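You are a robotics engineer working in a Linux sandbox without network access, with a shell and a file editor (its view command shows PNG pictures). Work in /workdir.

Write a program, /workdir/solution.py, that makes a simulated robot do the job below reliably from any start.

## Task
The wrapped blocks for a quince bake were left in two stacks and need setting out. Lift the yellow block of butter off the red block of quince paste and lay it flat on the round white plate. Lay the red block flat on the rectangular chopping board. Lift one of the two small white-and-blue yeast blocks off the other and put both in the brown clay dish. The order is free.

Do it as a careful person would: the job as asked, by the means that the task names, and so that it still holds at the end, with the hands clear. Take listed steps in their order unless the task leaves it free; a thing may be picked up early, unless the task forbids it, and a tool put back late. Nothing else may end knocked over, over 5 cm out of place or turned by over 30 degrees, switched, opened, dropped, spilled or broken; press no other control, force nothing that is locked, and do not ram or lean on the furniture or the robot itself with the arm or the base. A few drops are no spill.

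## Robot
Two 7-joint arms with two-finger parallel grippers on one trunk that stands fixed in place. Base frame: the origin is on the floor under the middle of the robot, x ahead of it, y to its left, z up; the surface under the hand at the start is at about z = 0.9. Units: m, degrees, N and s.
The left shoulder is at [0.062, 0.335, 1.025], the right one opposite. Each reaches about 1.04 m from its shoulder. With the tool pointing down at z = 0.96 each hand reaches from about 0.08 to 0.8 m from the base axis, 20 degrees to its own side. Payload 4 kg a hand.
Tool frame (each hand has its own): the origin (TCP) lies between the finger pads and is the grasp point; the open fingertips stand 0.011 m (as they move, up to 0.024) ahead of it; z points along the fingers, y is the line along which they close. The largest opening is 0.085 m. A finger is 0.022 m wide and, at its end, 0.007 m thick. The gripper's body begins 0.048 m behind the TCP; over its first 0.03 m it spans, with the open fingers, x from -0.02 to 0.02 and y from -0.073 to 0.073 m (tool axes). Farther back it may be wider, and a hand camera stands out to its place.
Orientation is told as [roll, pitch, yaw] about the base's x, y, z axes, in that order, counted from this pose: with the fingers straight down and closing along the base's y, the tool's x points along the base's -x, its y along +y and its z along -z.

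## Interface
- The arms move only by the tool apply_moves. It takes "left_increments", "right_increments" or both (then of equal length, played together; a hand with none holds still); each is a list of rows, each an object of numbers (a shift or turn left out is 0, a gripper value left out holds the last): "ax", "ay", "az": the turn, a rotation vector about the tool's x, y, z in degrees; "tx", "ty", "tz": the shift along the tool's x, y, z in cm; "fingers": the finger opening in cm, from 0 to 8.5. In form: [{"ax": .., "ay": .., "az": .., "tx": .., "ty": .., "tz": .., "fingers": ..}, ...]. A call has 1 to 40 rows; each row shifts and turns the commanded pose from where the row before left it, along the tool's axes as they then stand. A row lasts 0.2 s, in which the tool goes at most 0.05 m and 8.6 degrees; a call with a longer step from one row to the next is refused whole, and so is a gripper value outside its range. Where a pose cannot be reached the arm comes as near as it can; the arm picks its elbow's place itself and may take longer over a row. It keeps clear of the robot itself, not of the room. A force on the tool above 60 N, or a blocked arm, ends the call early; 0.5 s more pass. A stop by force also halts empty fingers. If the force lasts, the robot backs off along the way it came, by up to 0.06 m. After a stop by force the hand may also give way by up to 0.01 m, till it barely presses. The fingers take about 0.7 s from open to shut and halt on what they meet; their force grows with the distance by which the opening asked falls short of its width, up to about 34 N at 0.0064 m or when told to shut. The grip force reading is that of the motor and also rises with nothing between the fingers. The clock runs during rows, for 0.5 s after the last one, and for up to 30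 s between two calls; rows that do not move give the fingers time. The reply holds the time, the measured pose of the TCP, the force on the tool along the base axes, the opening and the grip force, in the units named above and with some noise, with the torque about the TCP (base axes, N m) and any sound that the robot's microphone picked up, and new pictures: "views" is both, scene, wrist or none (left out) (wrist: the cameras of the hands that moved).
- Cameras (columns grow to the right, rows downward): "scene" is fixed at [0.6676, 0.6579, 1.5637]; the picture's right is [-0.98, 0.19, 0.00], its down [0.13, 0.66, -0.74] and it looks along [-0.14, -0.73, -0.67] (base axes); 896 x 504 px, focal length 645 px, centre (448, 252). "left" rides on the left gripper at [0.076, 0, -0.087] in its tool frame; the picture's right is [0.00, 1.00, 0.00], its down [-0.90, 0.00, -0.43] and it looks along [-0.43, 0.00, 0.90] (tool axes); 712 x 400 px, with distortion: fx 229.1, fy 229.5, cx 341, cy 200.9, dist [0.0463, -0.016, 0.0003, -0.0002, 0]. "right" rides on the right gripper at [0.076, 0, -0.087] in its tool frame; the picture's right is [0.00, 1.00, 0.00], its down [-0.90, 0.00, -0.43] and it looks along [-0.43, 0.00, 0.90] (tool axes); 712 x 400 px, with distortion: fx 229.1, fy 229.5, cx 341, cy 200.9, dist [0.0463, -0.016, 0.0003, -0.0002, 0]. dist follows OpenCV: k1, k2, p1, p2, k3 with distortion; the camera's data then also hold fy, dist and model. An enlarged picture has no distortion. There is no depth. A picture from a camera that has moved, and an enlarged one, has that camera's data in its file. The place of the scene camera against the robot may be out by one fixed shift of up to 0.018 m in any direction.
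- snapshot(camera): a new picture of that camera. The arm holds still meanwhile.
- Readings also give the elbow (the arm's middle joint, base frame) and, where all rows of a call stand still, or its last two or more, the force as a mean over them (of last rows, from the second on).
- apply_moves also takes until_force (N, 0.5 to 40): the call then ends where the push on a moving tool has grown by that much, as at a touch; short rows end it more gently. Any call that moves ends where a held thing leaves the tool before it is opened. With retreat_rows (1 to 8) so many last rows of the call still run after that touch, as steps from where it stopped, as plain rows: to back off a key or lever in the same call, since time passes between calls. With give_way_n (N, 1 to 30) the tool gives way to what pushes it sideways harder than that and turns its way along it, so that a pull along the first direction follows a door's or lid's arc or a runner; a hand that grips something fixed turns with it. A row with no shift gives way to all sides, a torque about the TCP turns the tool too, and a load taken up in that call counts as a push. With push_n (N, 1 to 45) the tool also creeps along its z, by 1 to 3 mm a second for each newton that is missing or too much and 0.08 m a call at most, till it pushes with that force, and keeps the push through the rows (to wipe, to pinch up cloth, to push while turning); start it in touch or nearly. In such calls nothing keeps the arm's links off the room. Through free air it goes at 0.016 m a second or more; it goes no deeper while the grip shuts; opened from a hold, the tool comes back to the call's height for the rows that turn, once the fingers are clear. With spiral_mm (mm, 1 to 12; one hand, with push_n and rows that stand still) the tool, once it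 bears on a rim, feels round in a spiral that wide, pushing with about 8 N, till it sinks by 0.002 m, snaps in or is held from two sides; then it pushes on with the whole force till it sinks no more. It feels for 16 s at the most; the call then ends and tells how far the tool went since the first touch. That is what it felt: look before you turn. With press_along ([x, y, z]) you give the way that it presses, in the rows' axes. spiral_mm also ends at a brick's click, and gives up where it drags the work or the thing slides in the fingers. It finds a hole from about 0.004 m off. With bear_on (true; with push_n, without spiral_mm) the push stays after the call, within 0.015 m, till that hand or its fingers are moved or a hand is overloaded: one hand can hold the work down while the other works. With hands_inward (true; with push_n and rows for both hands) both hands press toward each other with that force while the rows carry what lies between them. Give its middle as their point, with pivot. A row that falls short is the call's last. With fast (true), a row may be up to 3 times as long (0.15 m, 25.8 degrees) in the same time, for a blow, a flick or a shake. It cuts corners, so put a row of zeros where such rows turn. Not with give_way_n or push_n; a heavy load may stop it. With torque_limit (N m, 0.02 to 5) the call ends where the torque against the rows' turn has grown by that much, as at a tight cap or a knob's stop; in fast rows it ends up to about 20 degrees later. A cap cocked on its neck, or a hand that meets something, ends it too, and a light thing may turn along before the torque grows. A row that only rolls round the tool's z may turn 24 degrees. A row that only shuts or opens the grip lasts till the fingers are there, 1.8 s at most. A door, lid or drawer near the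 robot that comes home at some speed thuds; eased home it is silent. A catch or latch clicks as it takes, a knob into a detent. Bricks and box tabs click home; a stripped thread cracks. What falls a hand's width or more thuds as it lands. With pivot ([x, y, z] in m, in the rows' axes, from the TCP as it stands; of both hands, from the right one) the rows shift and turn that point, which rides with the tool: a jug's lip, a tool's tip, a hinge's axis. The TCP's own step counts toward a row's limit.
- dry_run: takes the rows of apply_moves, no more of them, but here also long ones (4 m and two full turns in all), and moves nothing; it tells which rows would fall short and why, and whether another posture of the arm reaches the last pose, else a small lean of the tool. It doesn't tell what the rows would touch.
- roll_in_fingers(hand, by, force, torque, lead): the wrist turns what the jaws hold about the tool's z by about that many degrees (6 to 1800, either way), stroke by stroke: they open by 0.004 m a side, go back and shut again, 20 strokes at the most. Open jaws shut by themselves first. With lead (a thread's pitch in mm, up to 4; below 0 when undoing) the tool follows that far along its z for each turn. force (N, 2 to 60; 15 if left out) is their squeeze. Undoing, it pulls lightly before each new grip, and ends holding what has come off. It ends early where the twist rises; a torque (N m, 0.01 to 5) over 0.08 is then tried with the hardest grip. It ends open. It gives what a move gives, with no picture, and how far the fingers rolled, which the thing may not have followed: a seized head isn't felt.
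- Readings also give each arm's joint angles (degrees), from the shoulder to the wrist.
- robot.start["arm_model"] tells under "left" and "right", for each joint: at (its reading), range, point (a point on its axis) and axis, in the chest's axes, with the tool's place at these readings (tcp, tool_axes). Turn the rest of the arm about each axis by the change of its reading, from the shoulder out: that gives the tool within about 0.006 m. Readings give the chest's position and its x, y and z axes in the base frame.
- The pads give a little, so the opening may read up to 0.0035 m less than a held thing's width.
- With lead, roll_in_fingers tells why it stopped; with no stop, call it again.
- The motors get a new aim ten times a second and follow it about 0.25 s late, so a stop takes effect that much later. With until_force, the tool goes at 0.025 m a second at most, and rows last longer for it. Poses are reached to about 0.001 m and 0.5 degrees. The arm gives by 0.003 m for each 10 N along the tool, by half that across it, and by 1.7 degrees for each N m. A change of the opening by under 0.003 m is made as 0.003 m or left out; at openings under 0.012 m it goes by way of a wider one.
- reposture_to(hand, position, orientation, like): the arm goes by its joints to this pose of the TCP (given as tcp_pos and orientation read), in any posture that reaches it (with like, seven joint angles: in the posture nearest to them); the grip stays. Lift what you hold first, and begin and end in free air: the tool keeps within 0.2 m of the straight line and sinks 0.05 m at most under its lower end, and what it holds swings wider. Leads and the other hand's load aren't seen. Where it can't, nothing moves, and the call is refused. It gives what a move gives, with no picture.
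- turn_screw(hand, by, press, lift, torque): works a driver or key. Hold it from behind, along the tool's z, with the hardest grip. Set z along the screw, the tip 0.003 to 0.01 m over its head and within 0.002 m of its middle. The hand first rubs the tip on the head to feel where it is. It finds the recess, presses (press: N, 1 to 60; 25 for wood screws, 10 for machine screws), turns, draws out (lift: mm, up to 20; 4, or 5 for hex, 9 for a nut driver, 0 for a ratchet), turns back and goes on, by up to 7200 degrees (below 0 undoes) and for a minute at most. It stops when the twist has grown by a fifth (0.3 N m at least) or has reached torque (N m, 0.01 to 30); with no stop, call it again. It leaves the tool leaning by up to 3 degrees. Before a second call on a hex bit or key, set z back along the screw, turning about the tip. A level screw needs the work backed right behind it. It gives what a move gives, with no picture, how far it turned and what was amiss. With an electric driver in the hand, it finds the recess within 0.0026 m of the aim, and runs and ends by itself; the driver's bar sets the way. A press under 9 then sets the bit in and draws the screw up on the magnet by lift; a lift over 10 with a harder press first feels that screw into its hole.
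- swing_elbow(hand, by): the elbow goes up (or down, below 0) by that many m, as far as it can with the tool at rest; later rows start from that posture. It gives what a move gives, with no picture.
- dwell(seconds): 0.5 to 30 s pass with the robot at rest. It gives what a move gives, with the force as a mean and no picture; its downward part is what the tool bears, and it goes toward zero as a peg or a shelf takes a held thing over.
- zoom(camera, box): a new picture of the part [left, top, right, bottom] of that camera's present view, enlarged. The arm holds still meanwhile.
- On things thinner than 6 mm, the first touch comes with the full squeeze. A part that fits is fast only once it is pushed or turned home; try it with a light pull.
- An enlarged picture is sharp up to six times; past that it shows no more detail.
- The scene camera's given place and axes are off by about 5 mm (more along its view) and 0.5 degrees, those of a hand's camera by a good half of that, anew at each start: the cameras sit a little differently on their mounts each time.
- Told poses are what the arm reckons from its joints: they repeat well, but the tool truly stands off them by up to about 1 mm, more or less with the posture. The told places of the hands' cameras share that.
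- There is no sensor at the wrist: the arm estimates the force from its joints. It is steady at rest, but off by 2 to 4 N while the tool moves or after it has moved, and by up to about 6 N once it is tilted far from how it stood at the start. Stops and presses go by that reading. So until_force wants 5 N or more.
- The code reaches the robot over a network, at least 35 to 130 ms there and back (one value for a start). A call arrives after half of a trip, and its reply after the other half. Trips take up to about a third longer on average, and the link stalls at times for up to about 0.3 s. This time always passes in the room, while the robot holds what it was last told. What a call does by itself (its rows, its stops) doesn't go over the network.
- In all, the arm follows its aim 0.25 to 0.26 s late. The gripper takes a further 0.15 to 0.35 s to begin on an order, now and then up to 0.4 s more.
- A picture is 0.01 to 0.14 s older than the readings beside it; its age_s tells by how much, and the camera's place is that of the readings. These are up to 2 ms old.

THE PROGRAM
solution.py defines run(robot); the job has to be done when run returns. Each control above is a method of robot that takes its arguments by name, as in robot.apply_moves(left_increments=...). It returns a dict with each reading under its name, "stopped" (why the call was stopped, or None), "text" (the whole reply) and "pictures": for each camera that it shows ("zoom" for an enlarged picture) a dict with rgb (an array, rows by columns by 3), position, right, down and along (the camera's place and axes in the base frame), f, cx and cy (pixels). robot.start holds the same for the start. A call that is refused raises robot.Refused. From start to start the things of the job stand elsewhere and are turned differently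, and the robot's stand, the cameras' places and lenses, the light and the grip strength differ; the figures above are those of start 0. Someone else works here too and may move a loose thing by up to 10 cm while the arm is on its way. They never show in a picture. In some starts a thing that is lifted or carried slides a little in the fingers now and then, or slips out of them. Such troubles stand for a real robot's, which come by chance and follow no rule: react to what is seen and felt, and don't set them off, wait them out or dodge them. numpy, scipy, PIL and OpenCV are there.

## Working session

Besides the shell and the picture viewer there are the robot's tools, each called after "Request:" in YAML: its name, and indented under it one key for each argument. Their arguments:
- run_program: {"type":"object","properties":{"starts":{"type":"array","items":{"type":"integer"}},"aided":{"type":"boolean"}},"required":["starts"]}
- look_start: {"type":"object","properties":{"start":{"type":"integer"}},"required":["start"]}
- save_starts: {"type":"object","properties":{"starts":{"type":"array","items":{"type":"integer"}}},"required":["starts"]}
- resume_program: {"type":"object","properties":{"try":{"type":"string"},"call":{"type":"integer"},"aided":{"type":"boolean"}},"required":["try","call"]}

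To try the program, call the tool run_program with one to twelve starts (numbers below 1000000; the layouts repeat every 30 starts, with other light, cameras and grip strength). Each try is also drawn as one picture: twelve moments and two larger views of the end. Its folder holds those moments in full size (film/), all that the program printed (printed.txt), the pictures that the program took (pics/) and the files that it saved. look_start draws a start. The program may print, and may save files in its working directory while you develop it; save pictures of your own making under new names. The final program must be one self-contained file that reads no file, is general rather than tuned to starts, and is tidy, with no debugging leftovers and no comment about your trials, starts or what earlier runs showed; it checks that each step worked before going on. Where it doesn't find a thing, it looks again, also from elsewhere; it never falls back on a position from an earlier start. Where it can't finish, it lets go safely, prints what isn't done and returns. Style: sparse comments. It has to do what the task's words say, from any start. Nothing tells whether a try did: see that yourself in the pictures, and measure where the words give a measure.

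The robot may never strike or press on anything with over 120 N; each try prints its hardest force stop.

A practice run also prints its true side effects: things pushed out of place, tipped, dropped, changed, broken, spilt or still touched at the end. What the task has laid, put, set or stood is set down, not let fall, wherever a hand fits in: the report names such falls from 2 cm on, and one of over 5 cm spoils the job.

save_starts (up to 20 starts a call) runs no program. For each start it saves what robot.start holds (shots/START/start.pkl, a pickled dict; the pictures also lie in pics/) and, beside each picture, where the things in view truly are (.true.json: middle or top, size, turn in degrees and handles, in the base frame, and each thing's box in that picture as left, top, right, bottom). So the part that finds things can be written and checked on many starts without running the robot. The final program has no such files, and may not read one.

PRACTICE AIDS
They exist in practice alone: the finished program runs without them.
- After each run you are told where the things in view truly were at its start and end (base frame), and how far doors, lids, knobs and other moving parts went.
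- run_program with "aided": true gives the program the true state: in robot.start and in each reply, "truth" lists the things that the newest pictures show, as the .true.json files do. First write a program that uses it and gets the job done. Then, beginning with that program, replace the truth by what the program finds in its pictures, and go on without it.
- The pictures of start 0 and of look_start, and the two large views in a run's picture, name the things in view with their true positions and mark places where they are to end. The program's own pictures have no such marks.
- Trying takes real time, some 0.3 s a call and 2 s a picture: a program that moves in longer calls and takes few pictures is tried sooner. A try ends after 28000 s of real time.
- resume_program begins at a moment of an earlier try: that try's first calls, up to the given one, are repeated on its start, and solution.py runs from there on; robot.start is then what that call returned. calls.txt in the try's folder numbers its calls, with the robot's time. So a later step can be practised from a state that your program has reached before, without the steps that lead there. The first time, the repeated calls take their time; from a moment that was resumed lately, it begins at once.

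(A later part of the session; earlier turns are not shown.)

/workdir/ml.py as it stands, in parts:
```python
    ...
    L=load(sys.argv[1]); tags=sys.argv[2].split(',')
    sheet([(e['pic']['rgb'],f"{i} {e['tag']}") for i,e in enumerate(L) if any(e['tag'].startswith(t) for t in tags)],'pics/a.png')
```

Request:
run_program:
  starts: [1,2,3,4,5,6,7,8,9,10,11,12]
  aided: true

```text
start 1: the program ran to its end; ended at 98 s after 76 calls; force stops 0; side effects: none; picture: runs/005_start1/film.png
truly, at the start (base frame, m): butter pack middle [0.419, -0.01, 0.97], turned -90.0 degrees; dessert plate top [0.49, 0.311, 0.904], turned 104.0 degrees; quince paste pack middle [0.419, -0.01, 0.925], turned 0.0 degrees; wooden board middle [0.708, -0.002, 0.909], turned -90.0 degrees; yeast pack middle [0.419, -0.17, 0.952], turned -90.0 degrees; clay dish top [0.484, -0.354, 0.906], turned -83.0 degrees; yeast pack middle [0.419, -0.17, 0.917], turned -90.0 degrees; dessert plate middle [0.49, 0.311, 0.91], turned 104.0 degrees; clay dish middle [0.484, -0.354, 0.921], turned -83.0 degrees; wide top drawer middle [0.609, 0.245, 0.734], slid to 0.0 (shut 0.0, open 0.4)
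truly, at the end (base frame, m): butter pack middle [0.491, 0.311, 0.928], turned -3.0 degrees; dessert plate top [0.49, 0.311, 0.904], turned 104.0 degrees; quince paste pack middle [0.691, 0.007, 0.943], turned -27.0 degrees; wooden board middle [0.708, -0.002, 0.909], turned -90.0 degrees; yeast pack middle [0.507, -0.355, 0.923], turned 177.0 degrees; clay dish top [0.484, -0.354, 0.906], turned -83.0 degrees; yeast pack middle [0.461, -0.352, 0.923], turned 177.0 degrees; clay dish middle [0.484, -0.354, 0.921], turned -83.0 degrees; dessert plate middle [0.49, 0.311, 0.91], turned 104.0 degrees; serving spoon middle [0.674, 0.532, 1.066], turned -119.0 degrees; nylon turner middle [0.657, 0.563, 1.035], turned -179.0 degrees; ladle middle [0.677, 0.59, 1.052], turned 118.0 degrees; soap pump middle [0.773, -0.25, 1.054], slid to -0.0 (shut 0.0, open 0.018); whisk middle [0.728, 0.555, 1.084], turned -14.0 degrees; utensil holder middle [0.69, 0.565, 0.99], turned -90.0 degrees; skimmer middle [0.713, 0.592, 1.047], turned 50.0 degrees
truly, parts that move: wide top drawer slides from 0 (shut) to 400 (open) mm: 0 at the start, 0 to 0 on the way, 0 at the end; soap pump slides from 0 (shut) to 18 (open) mm: -0 at the start, -0 to -0 on the way, -0 at the end

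start 2: the program ran to its end; ended at 102 s after 76 calls; force stops 0; side effects: none; picture: runs/005_start2/film.png
truly, at the start (base frame, m): butter pack middle [0.5, 0.186, 0.97], turned -90.0 degrees; dessert plate top [0.491, 0.393, 0.904], turned 155.0 degrees; quince paste pack middle [0.5, 0.186, 0.925], turned 0.0 degrees; wooden board middle [0.73, 0.186, 0.909], turned -90.0 degrees; yeast pack middle [0.5, 0.026, 0.952], turned -90.0 degrees; clay dish top [0.656, -0.259, 0.906], turned -46.0 degrees; yeast pack middle [0.5, 0.026, 0.917], turned -90.0 degrees; dessert plate middle [0.491, 0.393, 0.91], turned 155.0 degrees; clay dish middle [0.656, -0.259, 0.921], turned -46.0 degrees
truly, at the end (base frame, m): butter pack middle [0.49, 0.393, 0.929], turned 7.0 degrees; dessert plate top [0.491, 0.393, 0.904], turned 155.0 degrees; quince paste pack middle [0.712, 0.19, 0.943], turned -13.0 degrees; wooden board middle [0.73, 0.186, 0.909], turned -90.0 degrees; yeast pack middle [0.68, -0.255, 0.923], turned -173.0 degrees; clay dish top [0.656, -0.259, 0.906], turned -46.0 degrees; yeast pack middle [0.635, -0.261, 0.923], turned -173.0 degrees; dessert plate middle [0.491, 0.393, 0.91], turned 155.0 degrees; clay dish middle [0.656, -0.259, 0.921], turned -46.0 degrees; serving spoon middle [0.674, 0.582, 1.066], turned -119.0 degrees; nylon turner middle [0.657, 0.613, 1.035], turned -179.0 degrees; ladle middle [0.677, 0.64, 1.052], turned 118.0 degrees; whisk middle [0.728, 0.605, 1.084], turned -14.0 degrees
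truly, parts that move: soap pump slides from 0 (shut) to 18 (open) mm: -0 at the start, -0 to -0 on the way, -0 at the end; wide top drawer slides from 0 (shut) to 400 (open) mm: 0 at the start, 0 to 0 on the way, 0 at the end; wide middle drawer slides from 0 (shut) to 400 (open) mm: 0 at the start, 0 to 0 on the way, 0 at the end; tap lever turns from 0 (shut) to 28 (open) degrees: -0 at the start, -0 to -0 on the way, -0 at the end

start 3: the program ran to its end; ended at 99 s after 76 calls; force stops 0; side effects: none; picture: runs/005_start3/film.png
truly, at the start (base frame, m): butter pack middle [0.45, 0.253, 0.97], turned -90.0 degrees; dessert plate top [0.409, 0.55, 0.904], turned -92.0 degrees; quince paste pack middle [0.45, 0.253, 0.925], turned 0.0 degrees; wooden board middle [0.664, 0.196, 0.909], turned 178.0 degrees; yeast pack middle [0.45, 0.093, 0.952], turned -90.0 degrees; clay dish top [0.497, -0.017, 0.906], turned -1.0 degrees; yeast pack middle [0.45, 0.093, 0.917], turned -90.0 degrees; clay dish middle [0.497, -0.017, 0.921], turned -1.0 degrees; dessert plate middle [0.409, 0.55, 0.91], turned -92.0 degrees; soap pump middle [0.804, 0.013, 1.054], slid to -0.0 (shut 0.0, open 0.018)
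truly, at the end (base frame, m): butter pack middle [0.409, 0.549, 0.929], turned 31.0 degrees; dessert plate top [0.409, 0.55, 0.904], turned -92.0 degrees; quince paste pack middle [0.645, 0.199, 0.943], turned -13.0 degrees; wooden board middle [0.664, 0.196, 0.909], turned 178.0 degrees; yeast pack middle [0.517, -0.003, 0.923], turned -144.0 degrees; clay dish top [0.497, -0.017, 0.906], turned -1.0 degrees; yeast pack middle [0.478, -0.031, 0.923], turned -144.0 degrees; dessert plate middle [0.409, 0.55, 0.91], turned -92.0 degrees; serving spoon middle [0.624, 0.633, 1.066], turned -118.0 degrees; clay dish middle [0.497, -0.017, 0.921], turned -1.0 degrees; nylon turner middle [0.607, 0.663, 1.035], turned -179.0 degrees; ladle middle [0.627, 0.69, 1.052], turned 118.0 degrees; whisk middle [0.678, 0.655, 1.084], turned -14.0 degrees
truly, parts that move: soap pump slides from 0 (shut) to 18 (open) mm: -0 at the start, -0 to -0 on the way, -0 at the end; wide top drawer slides from 0 (shut) to 400 (open) mm: 0 at the start, 0 to 0 on the way, 0 at the end; wide middle drawer slides from 0 (shut) to 400 (open) mm: 0 at the start, 0 to 0 on the way, 0 at the end; front right burner knob turns from 0 (shut) to 170 (open) degrees: 0 at the start, 0 to 0 on the way, 0 at the end

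start 4: the program ran to its end; ended at 98 s after 76 calls; force stops 0; side effects: none; picture: runs/005_start4/film.png
truly, at the start (base frame, m): butter pack middle [0.493, -0.01, 0.97], turned -90.0 degrees; dessert plate top [0.506, 0.338, 0.904], turned 8.0 degrees; quince paste pack middle [0.493, -0.01, 0.925], turned 0.0 degrees; wooden board middle [0.753, 0.198, 0.909], turned -83.0 degrees; yeast pack middle [0.493, -0.17, 0.952], turned -90.0 degrees; clay dish top [0.532, -0.343, 0.906], turned 41.0 degrees; yeast pack middle [0.493, -0.17, 0.917], turned -90.0 degrees; clay dish middle [0.532, -0.343, 0.921], turned 41.0 degrees; dessert plate middle [0.506, 0.338, 0.91], turned 8.0 degrees; soap pump middle [0.847, -0.25, 1.054], slid to -0.0 (shut 0.0, open 0.018)
truly, at the end (base frame, m): butter pack middle [0.506, 0.338, 0.929], turned 0.0 degrees; dessert plate top [0.506, 0.338, 0.904], turned 8.0 degrees; quince paste pack middle [0.733, 0.203, 0.943], turned -11.0 degrees; wooden board middle [0.753, 0.198, 0.909], turned -83.0 degrees; yeast pack middle [0.556, -0.343, 0.923], turned 179.0 degrees; clay dish top [0.532, -0.343, 0.906], turned 41.0 degrees; yeast pack middle [0.509, -0.342, 0.923], turned 179.0 degrees; dessert plate middle [0.506, 0.338, 0.91], turned 8.0 degrees; clay dish middle [0.532, -0.343, 0.921], turned 41.0 degrees; serving spoon middle [0.724, 0.532, 1.066], turned -119.0 degrees; nylon turner middle [0.707, 0.563, 1.035], turned -179.0 degrees; ladle middle [0.727, 0.59, 1.052], turned 118.0 degrees
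truly, parts that move: soap pump slides from 0 (shut) to 18 (open) mm: -0 at the start, -0 to -0 on the way, -0 at the end; wide top drawer slides from 0 (shut) to 400 (open) mm: 0 at the start, 0 to 0 on the way, 0 at the end; wide middle drawer slides from 0 (shut) to 400 (open) mm: 0 at the start, 0 to 0 on the way, 0 at the end; water filter lever turns from 0 (shut) to 80 (open) degrees: 0 at the start, 0 to 0 on the way, 0 at the end

start 5: the program ran to its end; ended at 115 s after 87 calls; force stops 0; side effects: none; picture: runs/005_start5/film.png
truly, at the start (base frame, m): butter pack middle [0.5, 0.107, 0.97], turned -90.0 degrees; dessert plate top [0.661, 0.397, 0.904], turned 135.0 degrees; quince paste pack middle [0.5, 0.107, 0.925], turned 0.0 degrees; wooden board middle [0.73, 0.107, 0.909], turned -90.0 degrees; yeast pack middle [0.5, -0.053, 0.952], turned -90.0 degrees; clay dish top [0.46, -0.238, 0.906], turned 79.0 degrees; yeast pack middle [0.5, -0.053, 0.917], turned -90.0 degrees; clay dish middle [0.46, -0.238, 0.921], turned 79.0 degrees; dessert plate middle [0.661, 0.397, 0.91], turned 135.0 degrees
truly, at the end (base frame, m): butter pack middle [0.662, 0.397, 0.929], turned 6.0 degrees; dessert plate top [0.661, 0.397, 0.904], turned 135.0 degrees; quince paste pack middle [0.712, 0.114, 0.943], turned -19.0 degrees; wooden board middle [0.73, 0.107, 0.909], turned -90.0 degrees; yeast pack middle [0.482, -0.23, 0.923], turned -166.0 degrees; clay dish top [0.46, -0.238, 0.906], turned 79.0 degrees; yeast pack middle [0.436, -0.242, 0.923], turned -166.0 degrees; clay dish middle [0.46, -0.238, 0.921], turned 79.0 degrees; dessert plate middle [0.661, 0.397, 0.91], turned 135.0 degrees; serving spoon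 middle [0.674, 0.583, 1.066], turned -118.0 degrees; nylon turner middle [0.657, 0.613, 1.035], turned -179.0 degrees; ladle middle [0.677, 0.64, 1.052], turned 118.0 degrees; whisk middle [0.728, 0.605, 1.084], turned -14.0 degrees
truly, parts that move: soap pump slides from 0 (shut) to 18 (open) mm: -0 at the start, -0 to -0 on the way, -0 at the end; water filter lever turns from 0 (shut) to 80 (open) degrees: 0 at the start, 0 to 0 on the way, 0 at the end; wide top drawer slides from 0 (shut) to 400 (open) mm: 0 at the start, 0 to 0 on the way, 0 at the end; wide middle drawer slides from 0 (shut) to 400 (open) mm: 0 at the start, 0 to 0 on the way, 0 at the end
DROP

start 6: the program ran to its end; ended at 99 s after 76 calls; force stops 0; side effects: none; picture: runs/005_start6/film.png
truly, at the start (base frame, m): butter pack middle [0.55, 0.083, 0.97], turned -90.0 degrees; dessert plate top [0.538, 0.447, 0.904], turned -168.0 degrees; quince paste pack middle [0.55, 0.083, 0.925], turned 0.0 degrees; wooden board middle [0.78, 0.083, 0.909], turned -90.0 degrees; yeast pack middle [0.55, -0.077, 0.952], turned -90.0 degrees; clay dish top [0.582, -0.293, 0.906], turned 30.0 degrees; yeast pack middle [0.55, -0.077, 0.917], turned -90.0 degrees; clay dish middle [0.582, -0.293, 0.921], turned 30.0 degrees; dessert plate middle [0.538, 0.447, 0.91], turned -168.0 degrees
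truly, at the end (base frame, m): butter pack middle [0.538, 0.448, 0.928], turned 13.0 degrees; dessert plate top [0.538, 0.447, 0.904], turned -168.0 degrees; quince paste pack middle [0.762, 0.09, 0.943], turned -19.0 degrees; wooden board middle [0.78, 0.083, 0.909], turned -90.0 degrees; yeast pack middle [0.605, -0.291, 0.923], turned -176.0 degrees; clay dish top [0.582, -0.293, 0.906], turned 30.0 degrees; yeast pack middle [0.558, -0.295, 0.923], turned -176.0 degrees; dessert plate middle [0.538, 0.447, 0.91], turned -168.0 degrees; clay dish middle [0.582, -0.293, 0.921], turned 30.0 degrees; serving spoon middle [0.724, 0.583, 1.066], turned -118.0 degrees; nylon turner middle [0.707, 0.613, 1.035], turned -179.0 degrees
truly, parts that move: soap pump slides from 0 (shut) to 18 (open) mm: -0 at the start, -0 to -0 on the way, -0 at the end; wide top drawer slides from 0 (shut) to 400 (open) mm: 0 at the start, 0 to 0 on the way, 0 at the end; front right burner knob turns from 0 (shut) to 170 (open) degrees: 0 at the start, 0 to 0 on the way, 0 at the end; wide middle drawer slides from 0 (shut) to 400 (open) mm: 0 at the start, 0 to 0 on the way, 0 at the end

start 7: the program ran to its end; ended at 100 s after 78 calls; force stops 0; side effects: none; picture: runs/005_start7/film.png
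truly, at the start (base frame, m): butter pack middle [0.5, 0.171, 0.97], turned -90.0 degrees; dessert plate top [0.502, 0.339, 0.904], turned -179.0 degrees; quince paste pack middle [0.5, 0.171, 0.925], turned 0.0 degrees; wooden board middle [0.73, 0.171, 0.909], turned -90.0 degrees; yeast pack middle [0.5, 0.011, 0.952], turned -90.0 degrees; clay dish top [0.68, -0.101, 0.906], turned -118.0 degrees; yeast pack middle [0.5, 0.011, 0.917], turned -90.0 degrees; dessert plate middle [0.502, 0.339, 0.91], turned -179.0 degrees; clay dish middle [0.68, -0.101, 0.921], turned -118.0 degrees
truly, at the end (base frame, m): butter pack middle [0.503, 0.34, 0.928], turned 0.0 degrees; dessert plate top [0.502, 0.339, 0.904], turned -179.0 degrees; quince paste pack middle [0.712, 0.177, 0.943], turned -14.0 degrees; wooden board middle [0.73, 0.171, 0.909], turned -90.0 degrees; yeast pack middle [0.704, -0.094, 0.923], turned -159.0 degrees; clay dish top [0.68, -0.101, 0.906], turned -118.0 degrees; yeast pack middle [0.659, -0.11, 0.923], turned -159.0 degrees; dessert plate middle [0.502, 0.339, 0.91], turned -179.0 degrees; serving spoon middle [0.674, 0.582, 1.066], turned -119.0 degrees; nylon turner middle [0.657, 0.613, 1.035], turned -179.0 degrees; ladle middle [0.677, 0.64, 1.052], turned 118.0 degrees; clay dish middle [0.68, -0.101, 0.921], turned -118.0 degrees; whisk middle [0.728, 0.605, 1.084], turned -14.0 degrees
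truly, parts that move: soap pump slides from 0 (shut) to 18 (open) mm: -0 at the start, -0 to -0 on the way, -0 at the end; wide top drawer slides from 0 (shut) to 400 (open) mm: 0 at the start, 0 to 0 on the way, 0 at the end; wide middle drawer slides from 0 (shut) to 400 (open) mm: 0 at the start, 0 to 0 on the way, 0 at the end
   MOVED quince paste pack {'name': 'quince paste pack', 'centre': [0.5, 0.171, 0.925], 'size': [0.11, 0.07, 0.05], 'yaw': 0.0, 'tilt': 0, 'foot_top_z': [0.9, 0.95]} {'name': 'quince paste pack', 'centre': [0.565, 0.098, 0.925], 'size': [0.11, 0.07, 0.05], 'yaw': -1.0, 'tilt': 0, 'foot_top_z': [0.9, 0.95]}

start 8: the program ran to its end; ended at 106 s after 80 calls; force stops 0; side effects: none; picture: runs/005_start8/film.png
truly, at the start (base frame, m): butter pack middle [0.5, 0.127, 0.97], turned -90.0 degrees; dessert plate top [0.491, 0.469, 0.904], turned 6.0 degrees; quince paste pack middle [0.5, 0.127, 0.925], turned 0.0 degrees; wooden board middle [0.732, 0.088, 0.909], turned -167.0 degrees; yeast pack middle [0.5, -0.033, 0.952], turned -90.0 degrees; clay dish top [0.65, -0.284, 0.906], turned -81.0 degrees; yeast pack middle [0.5, -0.033, 0.917], turned -90.0 degrees; clay dish middle [0.65, -0.284, 0.921], turned -81.0 degrees; dessert plate middle [0.491, 0.469, 0.91], turned 6.0 degrees
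truly, at the end (base frame, m): butter pack middle [0.492, 0.47, 0.929], turned 17.0 degrees; dessert plate top [0.491, 0.469, 0.904], turned 6.0 degrees; quince paste pack middle [0.714, 0.095, 0.943], turned -20.0 degrees; wooden board middle [0.732, 0.088, 0.909], turned -167.0 degrees; yeast pack middle [0.674, -0.282, 0.923], turned -175.0 degrees; clay dish top [0.65, -0.284, 0.906], turned -81.0 degrees; yeast pack middle [0.624, -0.286, 0.923], turned -175.0 degrees; dessert plate middle [0.491, 0.469, 0.91], turned 6.0 degrees; clay dish middle [0.65, -0.284, 0.921], turned -81.0 degrees; serving spoon middle [0.674, 0.532, 1.066], turned -119.0 degrees; nylon turner middle [0.657, 0.563, 1.035], turned -179.0 degrees; ladle middle [0.677, 0.59, 1.052], turned 118.0 degrees; whisk middle [0.728, 0.555, 1.084], turned -14.0 degrees; utensil holder middle [0.69, 0.565, 0.99], turned -90.0 degrees; skimmer middle [0.713, 0.592, 1.047], turned 50.0 degrees
truly, parts that move: soap pump slides from 0 (shut) to 18 (open) mm: -0 at the start, -0 to -0 on the way, -0 at the end; wide top drawer slides from 0 (shut) to 400 (open) mm: 0 at the start, 0 to 0 on the way, 0 at the end; front right burner knob turns from 0 (shut) to 170 (open) degrees: 0 at the start, 0 to 0 on the way, 0 at the end; wide middle drawer slides from 0 (shut) to 400 (open) mm: 0 at the start, 0 to 0 on the way, 0 at the end; water filter lever turns from 0 (shut) to 80 (open) degrees: 0 at the start, 0 to 0 on the way, 0 at the end
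   MOVED quince paste pack {'name': 'quince paste pack', 'centre': [0.5, 0.127, 0.925], 'size': [0.11, 0.07, 0.05], 'yaw': 0.0, 'tilt': 0, 'foot_top_z': [0.9, 0.95]} {'name': 'quince paste pack', 'centre': [0.512, 0.189, 0.925], 'size': [0.11, 0.07, 0.05], 'yaw': -1.0, 'tilt': 0, 'foot_top_z': [0.9, 0.95]}
   MOVED quince paste pack {'name': 'quince paste pack', 'centre': [0.512, 0.189, 0.925], 'size': [0.11, 0.07, 0.05], 'yaw': -1.0, 'tilt': 0, 'foot_top_z': [0.9, 0.95]} {'name': 'quince paste pack', 'centre': [0.518, 0.218, 0.925], 'size': [0.11, 0.07, 0.05], 'yaw': 0.0, 'tilt': 0, 'foot_top_z': [0.9, 0.95]}

start 9: the program ran to its end; ended at 110 s after 86 calls; force stops 0; side effects: none; picture: runs/005_start9/film.png
truly, at the start (base frame, m): butter pack middle [0.55, 0.073, 0.97], turned -90.0 degrees; dessert plate top [0.523, 0.437, 0.904], turned 56.0 degrees; quince paste pack middle [0.55, 0.073, 0.925], turned 0.0 degrees; wooden board middle [0.78, 0.073, 0.909], turned -90.0 degrees; yeast pack middle [0.55, -0.087, 0.952], turned -90.0 degrees; clay dish top [0.71, -0.329, 0.906], turned -176.0 degrees; yeast pack middle [0.55, -0.087, 0.917], turned -90.0 degrees; dessert plate middle [0.523, 0.437, 0.91], turned 56.0 degrees; clay dish middle [0.71, -0.329, 0.921], turned -176.0 degrees
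truly, at the end (base frame, m): butter pack middle [0.525, 0.437, 0.929], turned 13.0 degrees; dessert plate top [0.523, 0.437, 0.904], turned 56.0 degrees; quince paste pack middle [0.763, 0.079, 0.943], turned -20.0 degrees; wooden board middle [0.78, 0.073, 0.909], turned -90.0 degrees; yeast pack middle [0.734, -0.329, 0.923], turned -179.0 degrees; clay dish top [0.71, -0.329, 0.906], turned -176.0 degrees; yeast pack middle [0.687, -0.329, 0.923], turned -179.0 degrees; dessert plate middle [0.523, 0.437, 0.91], turned 56.0 degrees; clay dish middle [0.71, -0.329, 0.921], turned -176.0 degrees; serving spoon middle [0.724, 0.532, 1.066], turned -119.0 degrees; nylon turner middle [0.707, 0.563, 1.035], turned -179.0 degrees; ladle middle [0.727, 0.59, 1.052], turned 118.0 degrees
truly, parts that move: soap pump slides from 0 (shut) to 18 (open) mm: -0 at the start, -0 to -0 on the way, -0 at the end; wide top drawer slides from 0 (shut) to 400 (open) mm: 0 at the start, 0 to 0 on the way, 0 at the end; front right burner knob turns from 0 (shut) to 170 (open) degrees: 0 at the start, 0 to 0 on the way, 0 at the end; wide middle drawer slides from 0 (shut) to 400 (open) mm: 0 at the start, 0 to 0 on the way, 0 at the end; tap temperature collar turns from 0 (shut) to 60 (open) degrees: 0 at the start, 0 to 0 on the way, 0 at the end
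DROP

start 10: the program ran to its end; ended at 99 s after 76 calls; force stops 0; side effects: none; picture: runs/005_start10/film.png
truly, at the start (base frame, m): butter pack middle [0.55, 0.157, 0.97], turned -90.0 degrees; dessert plate top [0.495, 0.543, 0.904], turned -89.0 degrees; quince paste pack middle [0.55, 0.157, 0.925], turned 0.0 degrees; wooden board middle [0.78, 0.157, 0.909], turned -90.0 degrees; yeast pack middle [0.55, -0.003, 0.952], turned -90.0 degrees; clay dish top [0.505, -0.273, 0.906], turned 110.0 degrees; yeast pack middle [0.55, -0.003, 0.917], turned -90.0 degrees; clay dish middle [0.505, -0.273, 0.921], turned 110.0 degrees
truly, at the end (base frame, m): butter pack middle [0.495, 0.542, 0.926], turned 25.0 degrees; dessert plate top [0.495, 0.543, 0.904], turned -89.0 degrees; quince paste pack middle [0.761, 0.161, 0.943], turned -14.0 degrees; wooden board middle [0.78, 0.157, 0.909], turned -90.0 degrees; yeast pack middle [0.529, -0.269, 0.923], turned -172.0 degrees; clay dish top [0.505, -0.273, 0.906], turned 110.0 degrees; yeast pack middle [0.482, -0.276, 0.923], turned -172.0 degrees; clay dish middle [0.505, -0.273, 0.921], turned 110.0 degrees; dessert plate middle [0.495, 0.543, 0.91], turned -89.0 degrees
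truly, parts that move: water filter lever turns from 0 (shut) to 80 (open) degrees: 0 at the start, 0 to 0 on the way, 0 at the end; wide top drawer slides from 0 (shut) to 400 (open) mm: 0 at the start, 0 to 0 on the way, 0 at the end; soap pump slides from 0 (shut) to 18 (open) mm: -0 at the start, -0 to -0 on the way, -0 at the end; front right burner knob turns from 0 (shut) to 170 (open) degrees: 0 at the start, 0 to 0 on the way, 0 at the end; wide middle drawer slides from 0 (shut) to 400 (open) mm: 0 at the start, 0 to 0 on the way, 0 at the end

start 11: the program ran to its end; ended at 103 s after 82 calls; force stops 0; side effects: clay dish tipped; clay dish was pushed out of place; picture: runs/005_start11/film.png
truly, at the start (base frame, m): butter pack middle [0.45, 0.057, 0.97], turned -90.0 degrees; dessert plate top [0.47, 0.392, 0.904], turned -143.0 degrees; quince paste pack middle [0.45, 0.057, 0.925], turned 0.0 degrees; wooden board middle [0.68, 0.057, 0.909], turned -90.0 degrees; yeast pack middle [0.45, -0.103, 0.952], turned -90.0 degrees; clay dish top [0.468, -0.286, 0.906], turned 169.0 degrees; yeast pack middle [0.45, -0.103, 0.917], turned -90.0 degrees; clay dish middle [0.468, -0.286, 0.921], turned 169.0 degrees; soap pump middle [0.804, -0.183, 1.054], slid to -0.0 (shut 0.0, open 0.018); dessert plate middle [0.47, 0.392, 0.91], turned -143.0 degrees; soap dispenser middle [0.814, -0.179, 0.961], turned -70.0 degrees; oil cruet middle [0.815, -0.287, 0.977], turned -90.0 degrees
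truly, at the end (base frame, m): butter pack middle [0.47, 0.392, 0.929], turned 8.0 degrees; dessert plate top [0.47, 0.392, 0.904], turned -143.0 degrees; quince paste pack middle [0.426, 0.012, 0.925], turned 0.0 degrees; wooden board middle [0.68, 0.057, 0.909], turned -90.0 degrees; yeast pack middle [0.427, -0.624, 0.731], turned 89.0 degrees; yeast pack middle [0.48, -0.449, 0.917], turned 164.0 degrees; dessert plate middle [0.47, 0.392, 0.91], turned -143.0 degrees; serving spoon middle [0.624, 0.632, 1.066], turned -119.0 degrees; nylon turner middle [0.607, 0.663, 1.035], turned -179.0 degrees; clay dish middle [0.49, -0.498, 0.777], turned -162.0 degrees; water filter lever middle [0.801, -0.39, 1.183], turned to 0.0 degrees (shut 0.0, open 80.0); whisk middle [0.678, 0.655, 1.084], turned -14.0 degrees
truly, parts that move: soap pump slides from 0 (shut) to 18 (open) mm: -0 at the start, -0 to -0 on the way, -0 at the end; water filter lever turns from 0 (shut) to 80 (open) degrees: 0 at the start, 0 to 0 on the way, 0 at the end; wide top drawer slides from 0 (shut) to 400 (open) mm: 0 at the start, 0 to 0 on the way, 0 at the end; wide middle drawer slides from 0 (shut) to 400 (open) mm: 0 at the start, 0 to 0 on the way, 0 at the end; tap lever turns from 0 (shut) to 28 (open) degrees: -0 at the start, -0 to -0 on the way, -0 at the end; tap temperature collar turns from 0 (shut) to 60 (open) degrees: 0 at the start, 0 to 0 on the way, 0 at the end
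   MOVED clay dish [0.468, -0.286, 0.921] 169.0 [0.48, -0.373, 0.921] -167.0
   MOVED clay dish [0.48, -0.373, 0.921] -167.0 [0.503, -0.456, 0.921] -153.0
   MOVED clay dish [0.503, -0.456, 0.921] -153.0 [0.49, -0.498, 0.777] -162.0

start 12: the program ran to its end; ended at 130 s after 96 calls; force stops 0; side effects: none; picture: runs/005_start12/film.png
truly, at the start (base frame, m): butter pack middle [0.608, -0.01, 0.97], turned -90.0 degrees; dessert plate top [0.624, 0.318, 0.904], turned 129.0 degrees; quince paste pack middle [0.608, -0.01, 0.925], turned 0.0 degrees; wooden board middle [0.838, -0.01, 0.909], turned -90.0 degrees; yeast pack middle [0.608, -0.17, 0.952], turned -90.0 degrees; clay dish top [0.782, -0.27, 0.906], turned -73.0 degrees; yeast pack middle [0.608, -0.17, 0.917], turned -90.0 degrees; dessert plate middle [0.624, 0.318, 0.91], turned 129.0 degrees
truly, at the end (base frame, m): butter pack middle [0.625, 0.318, 0.929], turned -2.0 degrees; quince paste pack middle [0.821, -0.002, 0.943], turned -24.0 degrees; wooden board middle [0.838, -0.01, 0.909], turned -90.0 degrees; yeast pack middle [0.807, -0.267, 0.923], turned -175.0 degrees; clay dish top [0.782, -0.27, 0.906], turned -73.0 degrees; yeast pack middle [0.758, -0.272, 0.923], turned -175.0 degrees; dessert plate middle [0.624, 0.318, 0.91], turned 129.0 degrees; serving spoon middle [0.724, 0.532, 1.066], turned -119.0 degrees; nylon turner middle [0.707, 0.563, 1.035], turned -179.0 degrees; ladle middle [0.727, 0.59, 1.052], turned 118.0 degrees
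truly, parts that move: wide top drawer slides from 0 (shut) to 400 (open) mm: 0 at the start, 0 to 0 on the way, 0 at the end; soap pump slides from 0 (shut) to 18 (open) mm: -0 at the start, -0 to -0 on the way, -0 at the end; wide middle drawer slides from 0 (shut) to 400 (open) mm: 0 at the start, 0 to 0 on the way, 0 at the end
DROP
DROP
```

```bash
cd /workdir; sed -n '17,60p' runs/005_start11/log.txt | cut -c1-210; for s in 5 9 12; do echo == $s; grep -B3 -A3 DROP runs/005_start$s/log.txt | cut -c1-330; done
```

```text
open l 34.4 [0.4313, 0.3863, 1.0166] [ 7.6 25.   0.2] w 0.0851 0.0 F [-0.5, 3.5, -0.3]  [] elb [0.025, 0.3431, 1.4438]
   thing [([0.47, 0.392, 0.929], 8.0, 1)]
view l 37.4 [0.4125, 0.0558, 1.0093] [ 0.1 24.9 -0.1] w 0.0851 0.0 F [-1.8, 1.4, 0.7]  [] elb [0.1279, 0.287, 1.4381]
   thing {'name': 'quince paste pack', 'centre': [0.45, 0.057, 0.925], 'size': [0.11, 0.07, 0.05], 'yaw': 0.0, 'tilt': 0, 'foot_top_z': [0.9, 0.95]}
down l 38.7 [0.4352, 0.053, 0.9607] [ 0.1 25.1 -1.4] w 0.0869 2.0 F [-5.0, -0.6, 12.6]  [] elb [0.158, 0.2649, 1.429]
down2 l 39.9 [0.4359, 0.0526, 0.9606] [ 0.1 25.1 -2.3] w 0.0865 0.7 F [-1.4, 2.8, 5.3] stopped in row 3 (left hand): the force on the tool changed by as much as was asked; the c [] elb [0.157, 0.2682, 1.4301]
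close l 41.2 [0.434, 0.0478, 0.9657] [-0.1 25.3 -3. ] w 0.0689 5.4 F [-5.1, -0.8, 12.2]  [] elb [0.1541, 0.2699, 1.431]
   thing [([0.426, 0.012, 0.924], 0.0, 0)]
lift l 42.6 [0.4511, 0.0618, 0.9863] [ 0.  24.6  1.3] w 0.0664 0.1 F [-1.6, 2.7, -0.3]  [] elb [0.159, 0.2691, 1.429]
carry l 44.8 [0.6612, 0.0652, 0.9935] [-24.3  24.9  -0.2] w 0.0664 0.1 F [-1.2, 1.4, 2.4]  [] elb [0.3009, 0.2971, 1.368]
   thing [([0.426, 0.012, 0.925], 0.0, 0)]
lower l 46.2 [0.6619, 0.0654, 0.9605] [-24.2  25.1  -0.2] w 0.0664 0.0 F [0.2, 0.6, 2.2]  [] elb [0.3099, 0.293, 1.3621]
touch to 0.9456 l 49.0 [0.6609, 0.0656, 0.939] [-24.1  25.1   0.5] w 0.0664 0.0 F [-1.5, 2.2, 0.4]  [] elb [0.314, 0.286, 1.3579]
open l 50.4 [0.6608, 0.0656, 0.9391] [-24.1  25.1   0.5] w 0.0845 0.1 F [-1.5, 2.3, 0.4]  [] elb [0.3138, 0.2871, 1.3581]
back l 52.0 [0.6256, 0.0815, 1.0212] [-24.2  25.1  -0.2] w 0.0845 0.1 F [-1.1, 4.4, 1.6]  [] elb [0.2641, 0.3138, 1.3931]
open l 52.8 [0.6258, 0.0814, 1.0207] [-24.2  25.   -0.2] w 0.0845 0.1 F [-1.0, 4.3, 1.6]  [] elb [0.2639, 0.3139, 1.3918]
   thing [([0.426, 0.012, 0.925], 0.0, 0)]
park l 55.9 [0.3793, 0.3348, 1.1498] [ 0.  25.3 -0.1] w 0.0845 0.0 F [-0.6, 0.3, -0.2]  [] elb [-0.0651, 0.2939, 1.4251]
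view r 59.4 [0.4495, -0.1436, 1.0459] [90.  25.2  0.2] w 0.0851 0.1 F [0.9, -0.5, 2.4]  [] elb [0.1562, -0.299, 1.4332]
   thing {'name': 'yeast pack', 'centre': [0.45, -0.103, 0.952], 'size': [0.04, 0.035, 0.035], 'yaw': -90.0, 'tilt': 0, 'foot_top_z': [0.935, 0.97]}
down r 60.8 [0.4504, -0.1196, 0.9915] [90.1 25.  -0.1] w 0.0851 0.1 F [-0.1, 1.0, 0.8]  [] elb [0.1781, -0.2808, 1.4262]
down2 r 62.8 [0.45, -0.1055, 0.9648] [90.1 25.  -0.1] w 0.0851 0.0 F [1.4, 1.8, 2.2]  [] elb [0.191, -0.2728, 1.4211]
close r 64.3 [0.4502, -0.1056, 0.9652] [90.1 25.  -0.1] w 0.0348 18.8 F [1.6, 1.7, 1.6]  [] elb [0.191, -0.274, 1.421]
   thing [([0.45, -0.103, 0.953], -90.0, 0), ([0.45, -0.103, 0.917], -90.0, 0)]
lift r 65.5 [0.4496, -0.1058, 0.9945] [90.1 25.  -0.1] w 0.0348 18.7 F [0.1, 0.7, 0.2]  [] elb [0.176, -0.2792, 1.4261]
carry r 68.3 [0.4879, -0.284, 0.9965] [ 6.8 25.1  0. ] w 0.0348 18.6 F [1.4, 0.3, 0.3]  [] elb [0.0921, -0.316, 1.444]
   thing [([0.491, -0.283, 0.984], -173.0, 0), ([0.45, -0.103, 0.917], -90.0, 0)]
lower r 69.9 [0.4895, -0.2833, 0.95] [ 6.8 25.   0. ] w 0.0348 18.7 F [0.3, 0.6, 0.5]  [] elb [0.1241, -0.293, 1.439]
touch to 0.9361 r 72.6 [0.4889, -0.2836, 0.9359] [ 6.9 25.1  0. ] w 0.0348 18.4 F [1.2, 1.6, 0.1] stopped in row 10 (right hand): the force on the tool changed by as much as was asked; the [] elb [0.1351, -0.28
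open r 73.8 [0.489, -0.2836, 0.9359] [ 6.9 25.1  0. ] w 0.0493 0.1 F [1.6, 1.7, -0.2]  [] elb [0.1351, -0.2891, 1.4371]
back r 75.4 [0.4511, -0.2881, 1.0182] [ 7.  24.8 -0.4] w 0.0493 0.0 F [1.1, -0.5, -0.8]  [] elb [0.048, -0.35, 1.4449]
open r 76.8 [0.451, -0.2882, 1.0173] [ 7.  24.7 -0.4] w 0.0851 0.1 F [1.4, 0.4, 0.6]  [] elb [0.0481, -0.3491, 1.4451]
   thing [([0.492, -0.283, 0.923], -173.0, 0), ([0.45, -0.103, 0.917], -90.0, 0)]
view r 80.1 [0.4502, -0.1436, 1.0118] [90.  25.1 -0.3] w 0.0851 0.0 F [-0.6, 0.4, 2.0]  [] elb [0.165, -0.2589, 1.4259]
   thing {'name': 'yeast pack', 'centre': [0.45, -0.103, 0.917], 'size': [0.04, 0.035, 0.035], 'yaw': -90.0, 'tilt': 0, 'foot_top_z': [0.9, 0.935]}
down r 81.7 [0.4505, -0.1185, 0.9564] [89.8 25.1  0.3] w 0.0851 0.1 F [-0.4, 1.4, 1.0]  [] elb [0.1908, -0.2341, 1.413]
down2 r 83.5 [0.449, -0.1059, 0.9298] [90.  25.  -0.2] w 0.0851 0.0 F [-1.0, 1.6, 1.7]  [] elb [0.202, -0.2241, 1.4059]
close r 85.2 [0.449, -0.1059, 0.9302] [90.  25.  -0.2] w 0.0348 18.6 F [-1.2, 1.6, 2.0]  [] elb [0.202, -0.2241, 1.4059]
   thing [([0.492, -0.283, 0.923], -173.0, 0), ([0.449, -0.103, 0.918], -90.0, 0)]
lift r 87.5 [0.4499, -0.1064, 0.9953] [90.2 25.   0.1] w 0.0348 16.2 F [0.9, 0.3, 0.7]  [] elb [0.1719, -0.2401, 1.42]
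carry r 90.4 [0.4406, -0.2885, 0.9961] [ 6.8 25.2  0.1] w 0.0348 15.4 F [1.8, 1.6, -0.1]  [] elb [0.0489, -0.352, 1.445]
   MOVED clay dish [0.468, -0.286, 0.921] 169.0 [0.48, -0.373, 0.921] -167.0
   thing [([0.5, -0.361, 0.923], -150.0, 0), ([0.446, -0.288, 0.956], -173.0, 2)]
carry r 91.8 [0.4533, -0.3709, 0.9943] [-5.  24.8 -0.3] w 0.0348 15.3 F [1.1, 2.6, -0.8]  [] elb [0.061, -0.339, 1.446]
== 5
   thing [([0.482, -0.23, 0.923], -166.0, 0), ([0.501, -0.053, 0.918], -90.0, 0)]
lift r 90.8 [0.4997, -0.0565, 0.9958] [90.  25.   0.1] w 0.0348 18.9 F [-0.1, 0.6, -0.2]  [] elb [0.338, -0.454, 1.3159]
carry r 91.8 [0.4807, -0.1082, 0.9945] [68.4 25.4 -0. ] w 0.0307 0.2 F [2.6, -1.0, -0.5] stopped in row 3 (right hand): the held thing left the tool; the commanded pose is now the [] elb [0.255, -0.4731, 1.3699]
DROP
up r 92.8 [0.4801, -0.1082, 1.0748] [68.3 25.5 -0.2] w 0.0848 0.0 F [0.5, -0.2, 0.0]  [] elb [0.2279, -0.471, 1.3841]
[{'name': 'yeast pack', 'centre': [0.482, -0.23, 0.923], 'size': [0.04, 0.035, 0.035], 'yaw': -166.0, 'tilt': 0, 'foot_top_z': [0.906, 0.941]}, {'name': 'yeast pack', 'centre': [0.497, -0.067, 0.917], 'size': [0.04, 0.035, 0.035], 'yaw': -95.0, 'tilt': 0, 'foot_top_z': [0.9, 0.935]}]
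view r 94.8 [0.4935, -0.1073, 1.0111] [85.1 25.   0.2] w 0.0848 0.0 F [0.1, -0.6, 0.6]  [] elb [0.303, -0.493, 1.3271]
== 9
close r 85.4 [0.5506, -0.0901, 0.93] [89.6 24.8 -0.1] w 0.0352 17.3 F [-1.6, 0.1, 0.6]  [] elb [0.2841, -0.2609, 1.374]
   thing [([0.734, -0.329, 0.923], -179.0, 0), ([0.551, -0.087, 0.918], -91.0, 0)]
lift r 86.9 [0.5497, -0.0907, 0.9892] [90.1 24.8  0. ] w 0.0284 0.0 F [-1.1, 0.0, -0.2] stopped in row 5 (right hand): the held thing left the tool; the commanded pose is now the [] elb [0.2619, -0.2642, 1.3879]
DROP
up r 88.3 [0.5496, -0.0905, 1.0689] [90.1 24.9 -0.1] w 0.0852 0.1 F [-1.0, 0.9, -1.0]  [] elb [0.243, -0.2718, 1.3989]
[{'name': 'yeast pack', 'centre': [0.734, -0.329, 0.923], 'size': [0.04, 0.035, 0.035], 'yaw': -179.0, 'tilt': 0, 'foot_top_z': [0.906, 0.941]}, {'name': 'yeast pack', 'centre': [0.552, -0.086, 0.917], 'size': [0.04, 0.035, 0.035], 'yaw': -93.0, 'tilt': 0, 'foot_top_z': [0.9, 0.935]}]
view r 89.6 [0.5501, -0.1274, 1.0116] [87.  24.9 -0. ] w 0.0852 0.0 F [-2.6, -0.3, -0.5]  [] elb [0.2479, -0.2801, 1.3979]
== 12
close l 42.7 [0.6041, -0.0101, 0.9338] [ 0.1 35.2 -0.2] w 0.0688 7.7 F [-0.1, 0.1, 0.3]  [] elb [0.175, 0.0882, 1.3491]
   thing [([0.608, -0.01, 0.925], 0.0, 0)]
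lift l 44.6 [0.6054, -0.0099, 0.9992] [-0.  34.8  0.1] w 0.0659 0.2 F [1.2, -0.5, -0.2] stopped in row 5 (left hand): the held thing left the tool; the commanded pose is now the  [] elb [0.1619, 0.109, 1.3679]
DROP
up l 46.4 [0.6053, -0.0098, 1.0775] [-0.1 34.9 -0. ] w 0.0853 0.1 F [-0.2, -0.1, 0.9]  [] elb [0.153, 0.133, 1.385]
[{'name': 'quince paste pack', 'centre': [0.609, -0.009, 0.925], 'size': [0.11, 0.07, 0.05], 'yaw': 0.0, 'tilt': 0, 'foot_top_z': [0.9, 0.95]}]
view l 48.8 [0.5542, -0.0092, 1.0087] [-0.1 35.  -0.1] w 0.0853 0.0 F [0.7, -0.4, 0.1]  [] elb [0.1228, 0.1281, 1.388]
--
close l 54.1 [0.6063, -0.0096, 0.9353] [ 0.1 35.2  0.2] w 0.0688 8.2 F [0.1, 0.8, 2.8]  [] elb [0.1781, 0.0899, 1.3499]
   thing [([0.609, -0.009, 0.925], 0.0, 0)]
lift l 56.0 [0.606, -0.0085, 0.9981] [ 0.1 35.   0. ] w 0.0662 0.0 F [0.0, -0.1, -0.3] stopped in row 5 (left hand): the held thing left the tool; the commanded pose is now the  [] elb [0.1628, 0.112, 1.37]
DROP
up l 57.2 [0.606, -0.0085, 1.0783] [ 0.1 35.   0. ] w 0.0853 0.0 F [-0.2, -0.1, -0.4]  [] elb [0.155, 0.1368, 1.386]
[{'name': 'quince paste pack', 'centre': [0.609, -0.009, 0.925], 'size': [0.11, 0.07, 0.05], 'yaw': -1.0, 'tilt': 0, 'foot_top_z': [0.9, 0.95]}]
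view l 58.9 [0.5545, -0.0074, 1.0069] [-0.8 35.  -0.2] w 0.0853 0.0 F [-0.6, 0.9, 0.2]  [] elb [0.1258, 0.133, 1.3909]
```

```bash
cd /workdir; cat > ds.py <<'E'
import pickle,cv2,numpy as np,glob
from scipy.spatial.transform import Rotation as Rot
NAMES={'butter pack':'butter','quince paste pack':'quince','yeast pack':'yeast','dessert plate':'plate','clay dish':'dish','wooden board':'board'}
def load(path):
    L=pickle.load(open(path,'rb'))
    for e in L: e['pic']['rgb']=cv2.imdecode(e['pic']['rgb'],1)
    return L
def things(e): return [dict(t,kind=NAMES[t['name']]) for t in e['truth'] if t['name'] in NAMES and 'centre' in t]
def proj(p,X):
    d=X-p['position']; z=d@p['along']
    return np.stack([d@p['right']/z*p['f']+p['cx'],d@p['down']/z*p['f']+p['cy']],-1)
def pts(t):
    s=np.array(t['size'])/2
    if t['kind'] in('plate','dish'):
        a=np.linspace(0,2*np.pi,32); c=np.c_[np.cos(a),np.sin(a),0*a]
        P=np.r_[c*s[0]+[0,0,s[2]],c*s[0]*.6-[0,0,s[2]]]
    else: P=np.array([[x,y,z] for x in(-1,1) for y in(-1,1) for z in(-1,1)])*s
    return Rot.from_euler('z',t['yaw'],degrees=True).apply(P)+t['centre']
E
cat > col.py <<'E'
from ds import *
K=['butter','quince','yeast','plate','dish','board','bg']
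D={k:[] for k in K}
for f in sorted(glob.glob('runs/00[45]*/log.pkl')):
    if 'start11' in f: continue
    for e in load(f):
        if not e['tag'].startswith(('survey','close','placed')) and not (e['tag']=='start' and e['cam']=='scene'): continue
        p=e['pic']; im=cv2.GaussianBlur(p['rgb'],(0,0),1); lab=np.zeros(im.shape[:2],np.uint8)
        X=np.array([[.5,-.35,.9],[.85,-.35,.9],[.85,.45,.9],[.5,.45,.9]])
        if e['tag'].startswith(('survey','start')): cv2.fillConvexPoly(lab,proj(p,X).astype(np.int32),7)
        for t in sorted(things(e),key=lambda t:t['centre'][2]):
            h=cv2.convexHull(proj(p,pts(t)).astype(np.int32)); cv2.fillConvexPoly(lab,h,K.index(t['kind'])+1); cv2.polylines(lab,[h],True,0,14)
        if e['cam']!='scene': lab[int(p['cy']+p['f']*.17):]=0
        for i,k in enumerate(K):
            v=im[lab==i+1]
            if len(v): D[k].append(v[np.random.randint(len(v),size=min(len(v),600))])
rows=[]
for mode in range(2):
  tiles=[]
  for k in K:
    v=np.concatenate(D[k]); hsv=cv2.cvtColor(v[None].astype(np.float32)/255,cv2.COLOR_RGB2HSV)[0]
    T=np.full((260,250,3),128,np.uint8)
    x=((hsv[:,0]+60)%360/360*249).astype(int); y=(255-hsv[:,1+mode]*255).astype(int)
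    T[y,x]=v
    for h in range(0,360,30): cv2.line(T,(int((h+60)%360/360*249),252),(int((h+60)%360/360*249),259),(0,0,0),2 if h==0 else 1)
    for s in range(0,11,2): cv2.line(T,(0,int(s*25.5)),(5,int(s*25.5)),(0,0,0))
    T[:,-1]=0; cv2.putText(T,k+' '+'SV'[mode],(150,245),0,.5,(0,0,0)); tiles.append(T)
  tiles.append(tiles[0]*0)
  rows+= [np.hstack(tiles[:4]),np.hstack(tiles[4:])]
cv2.imwrite('pics/a.png',cv2.resize(np.vstack(rows)[...,::-1],None,fx=1.4,fy=1.4))
E
python3 col.py
```

```text
(no output)
```

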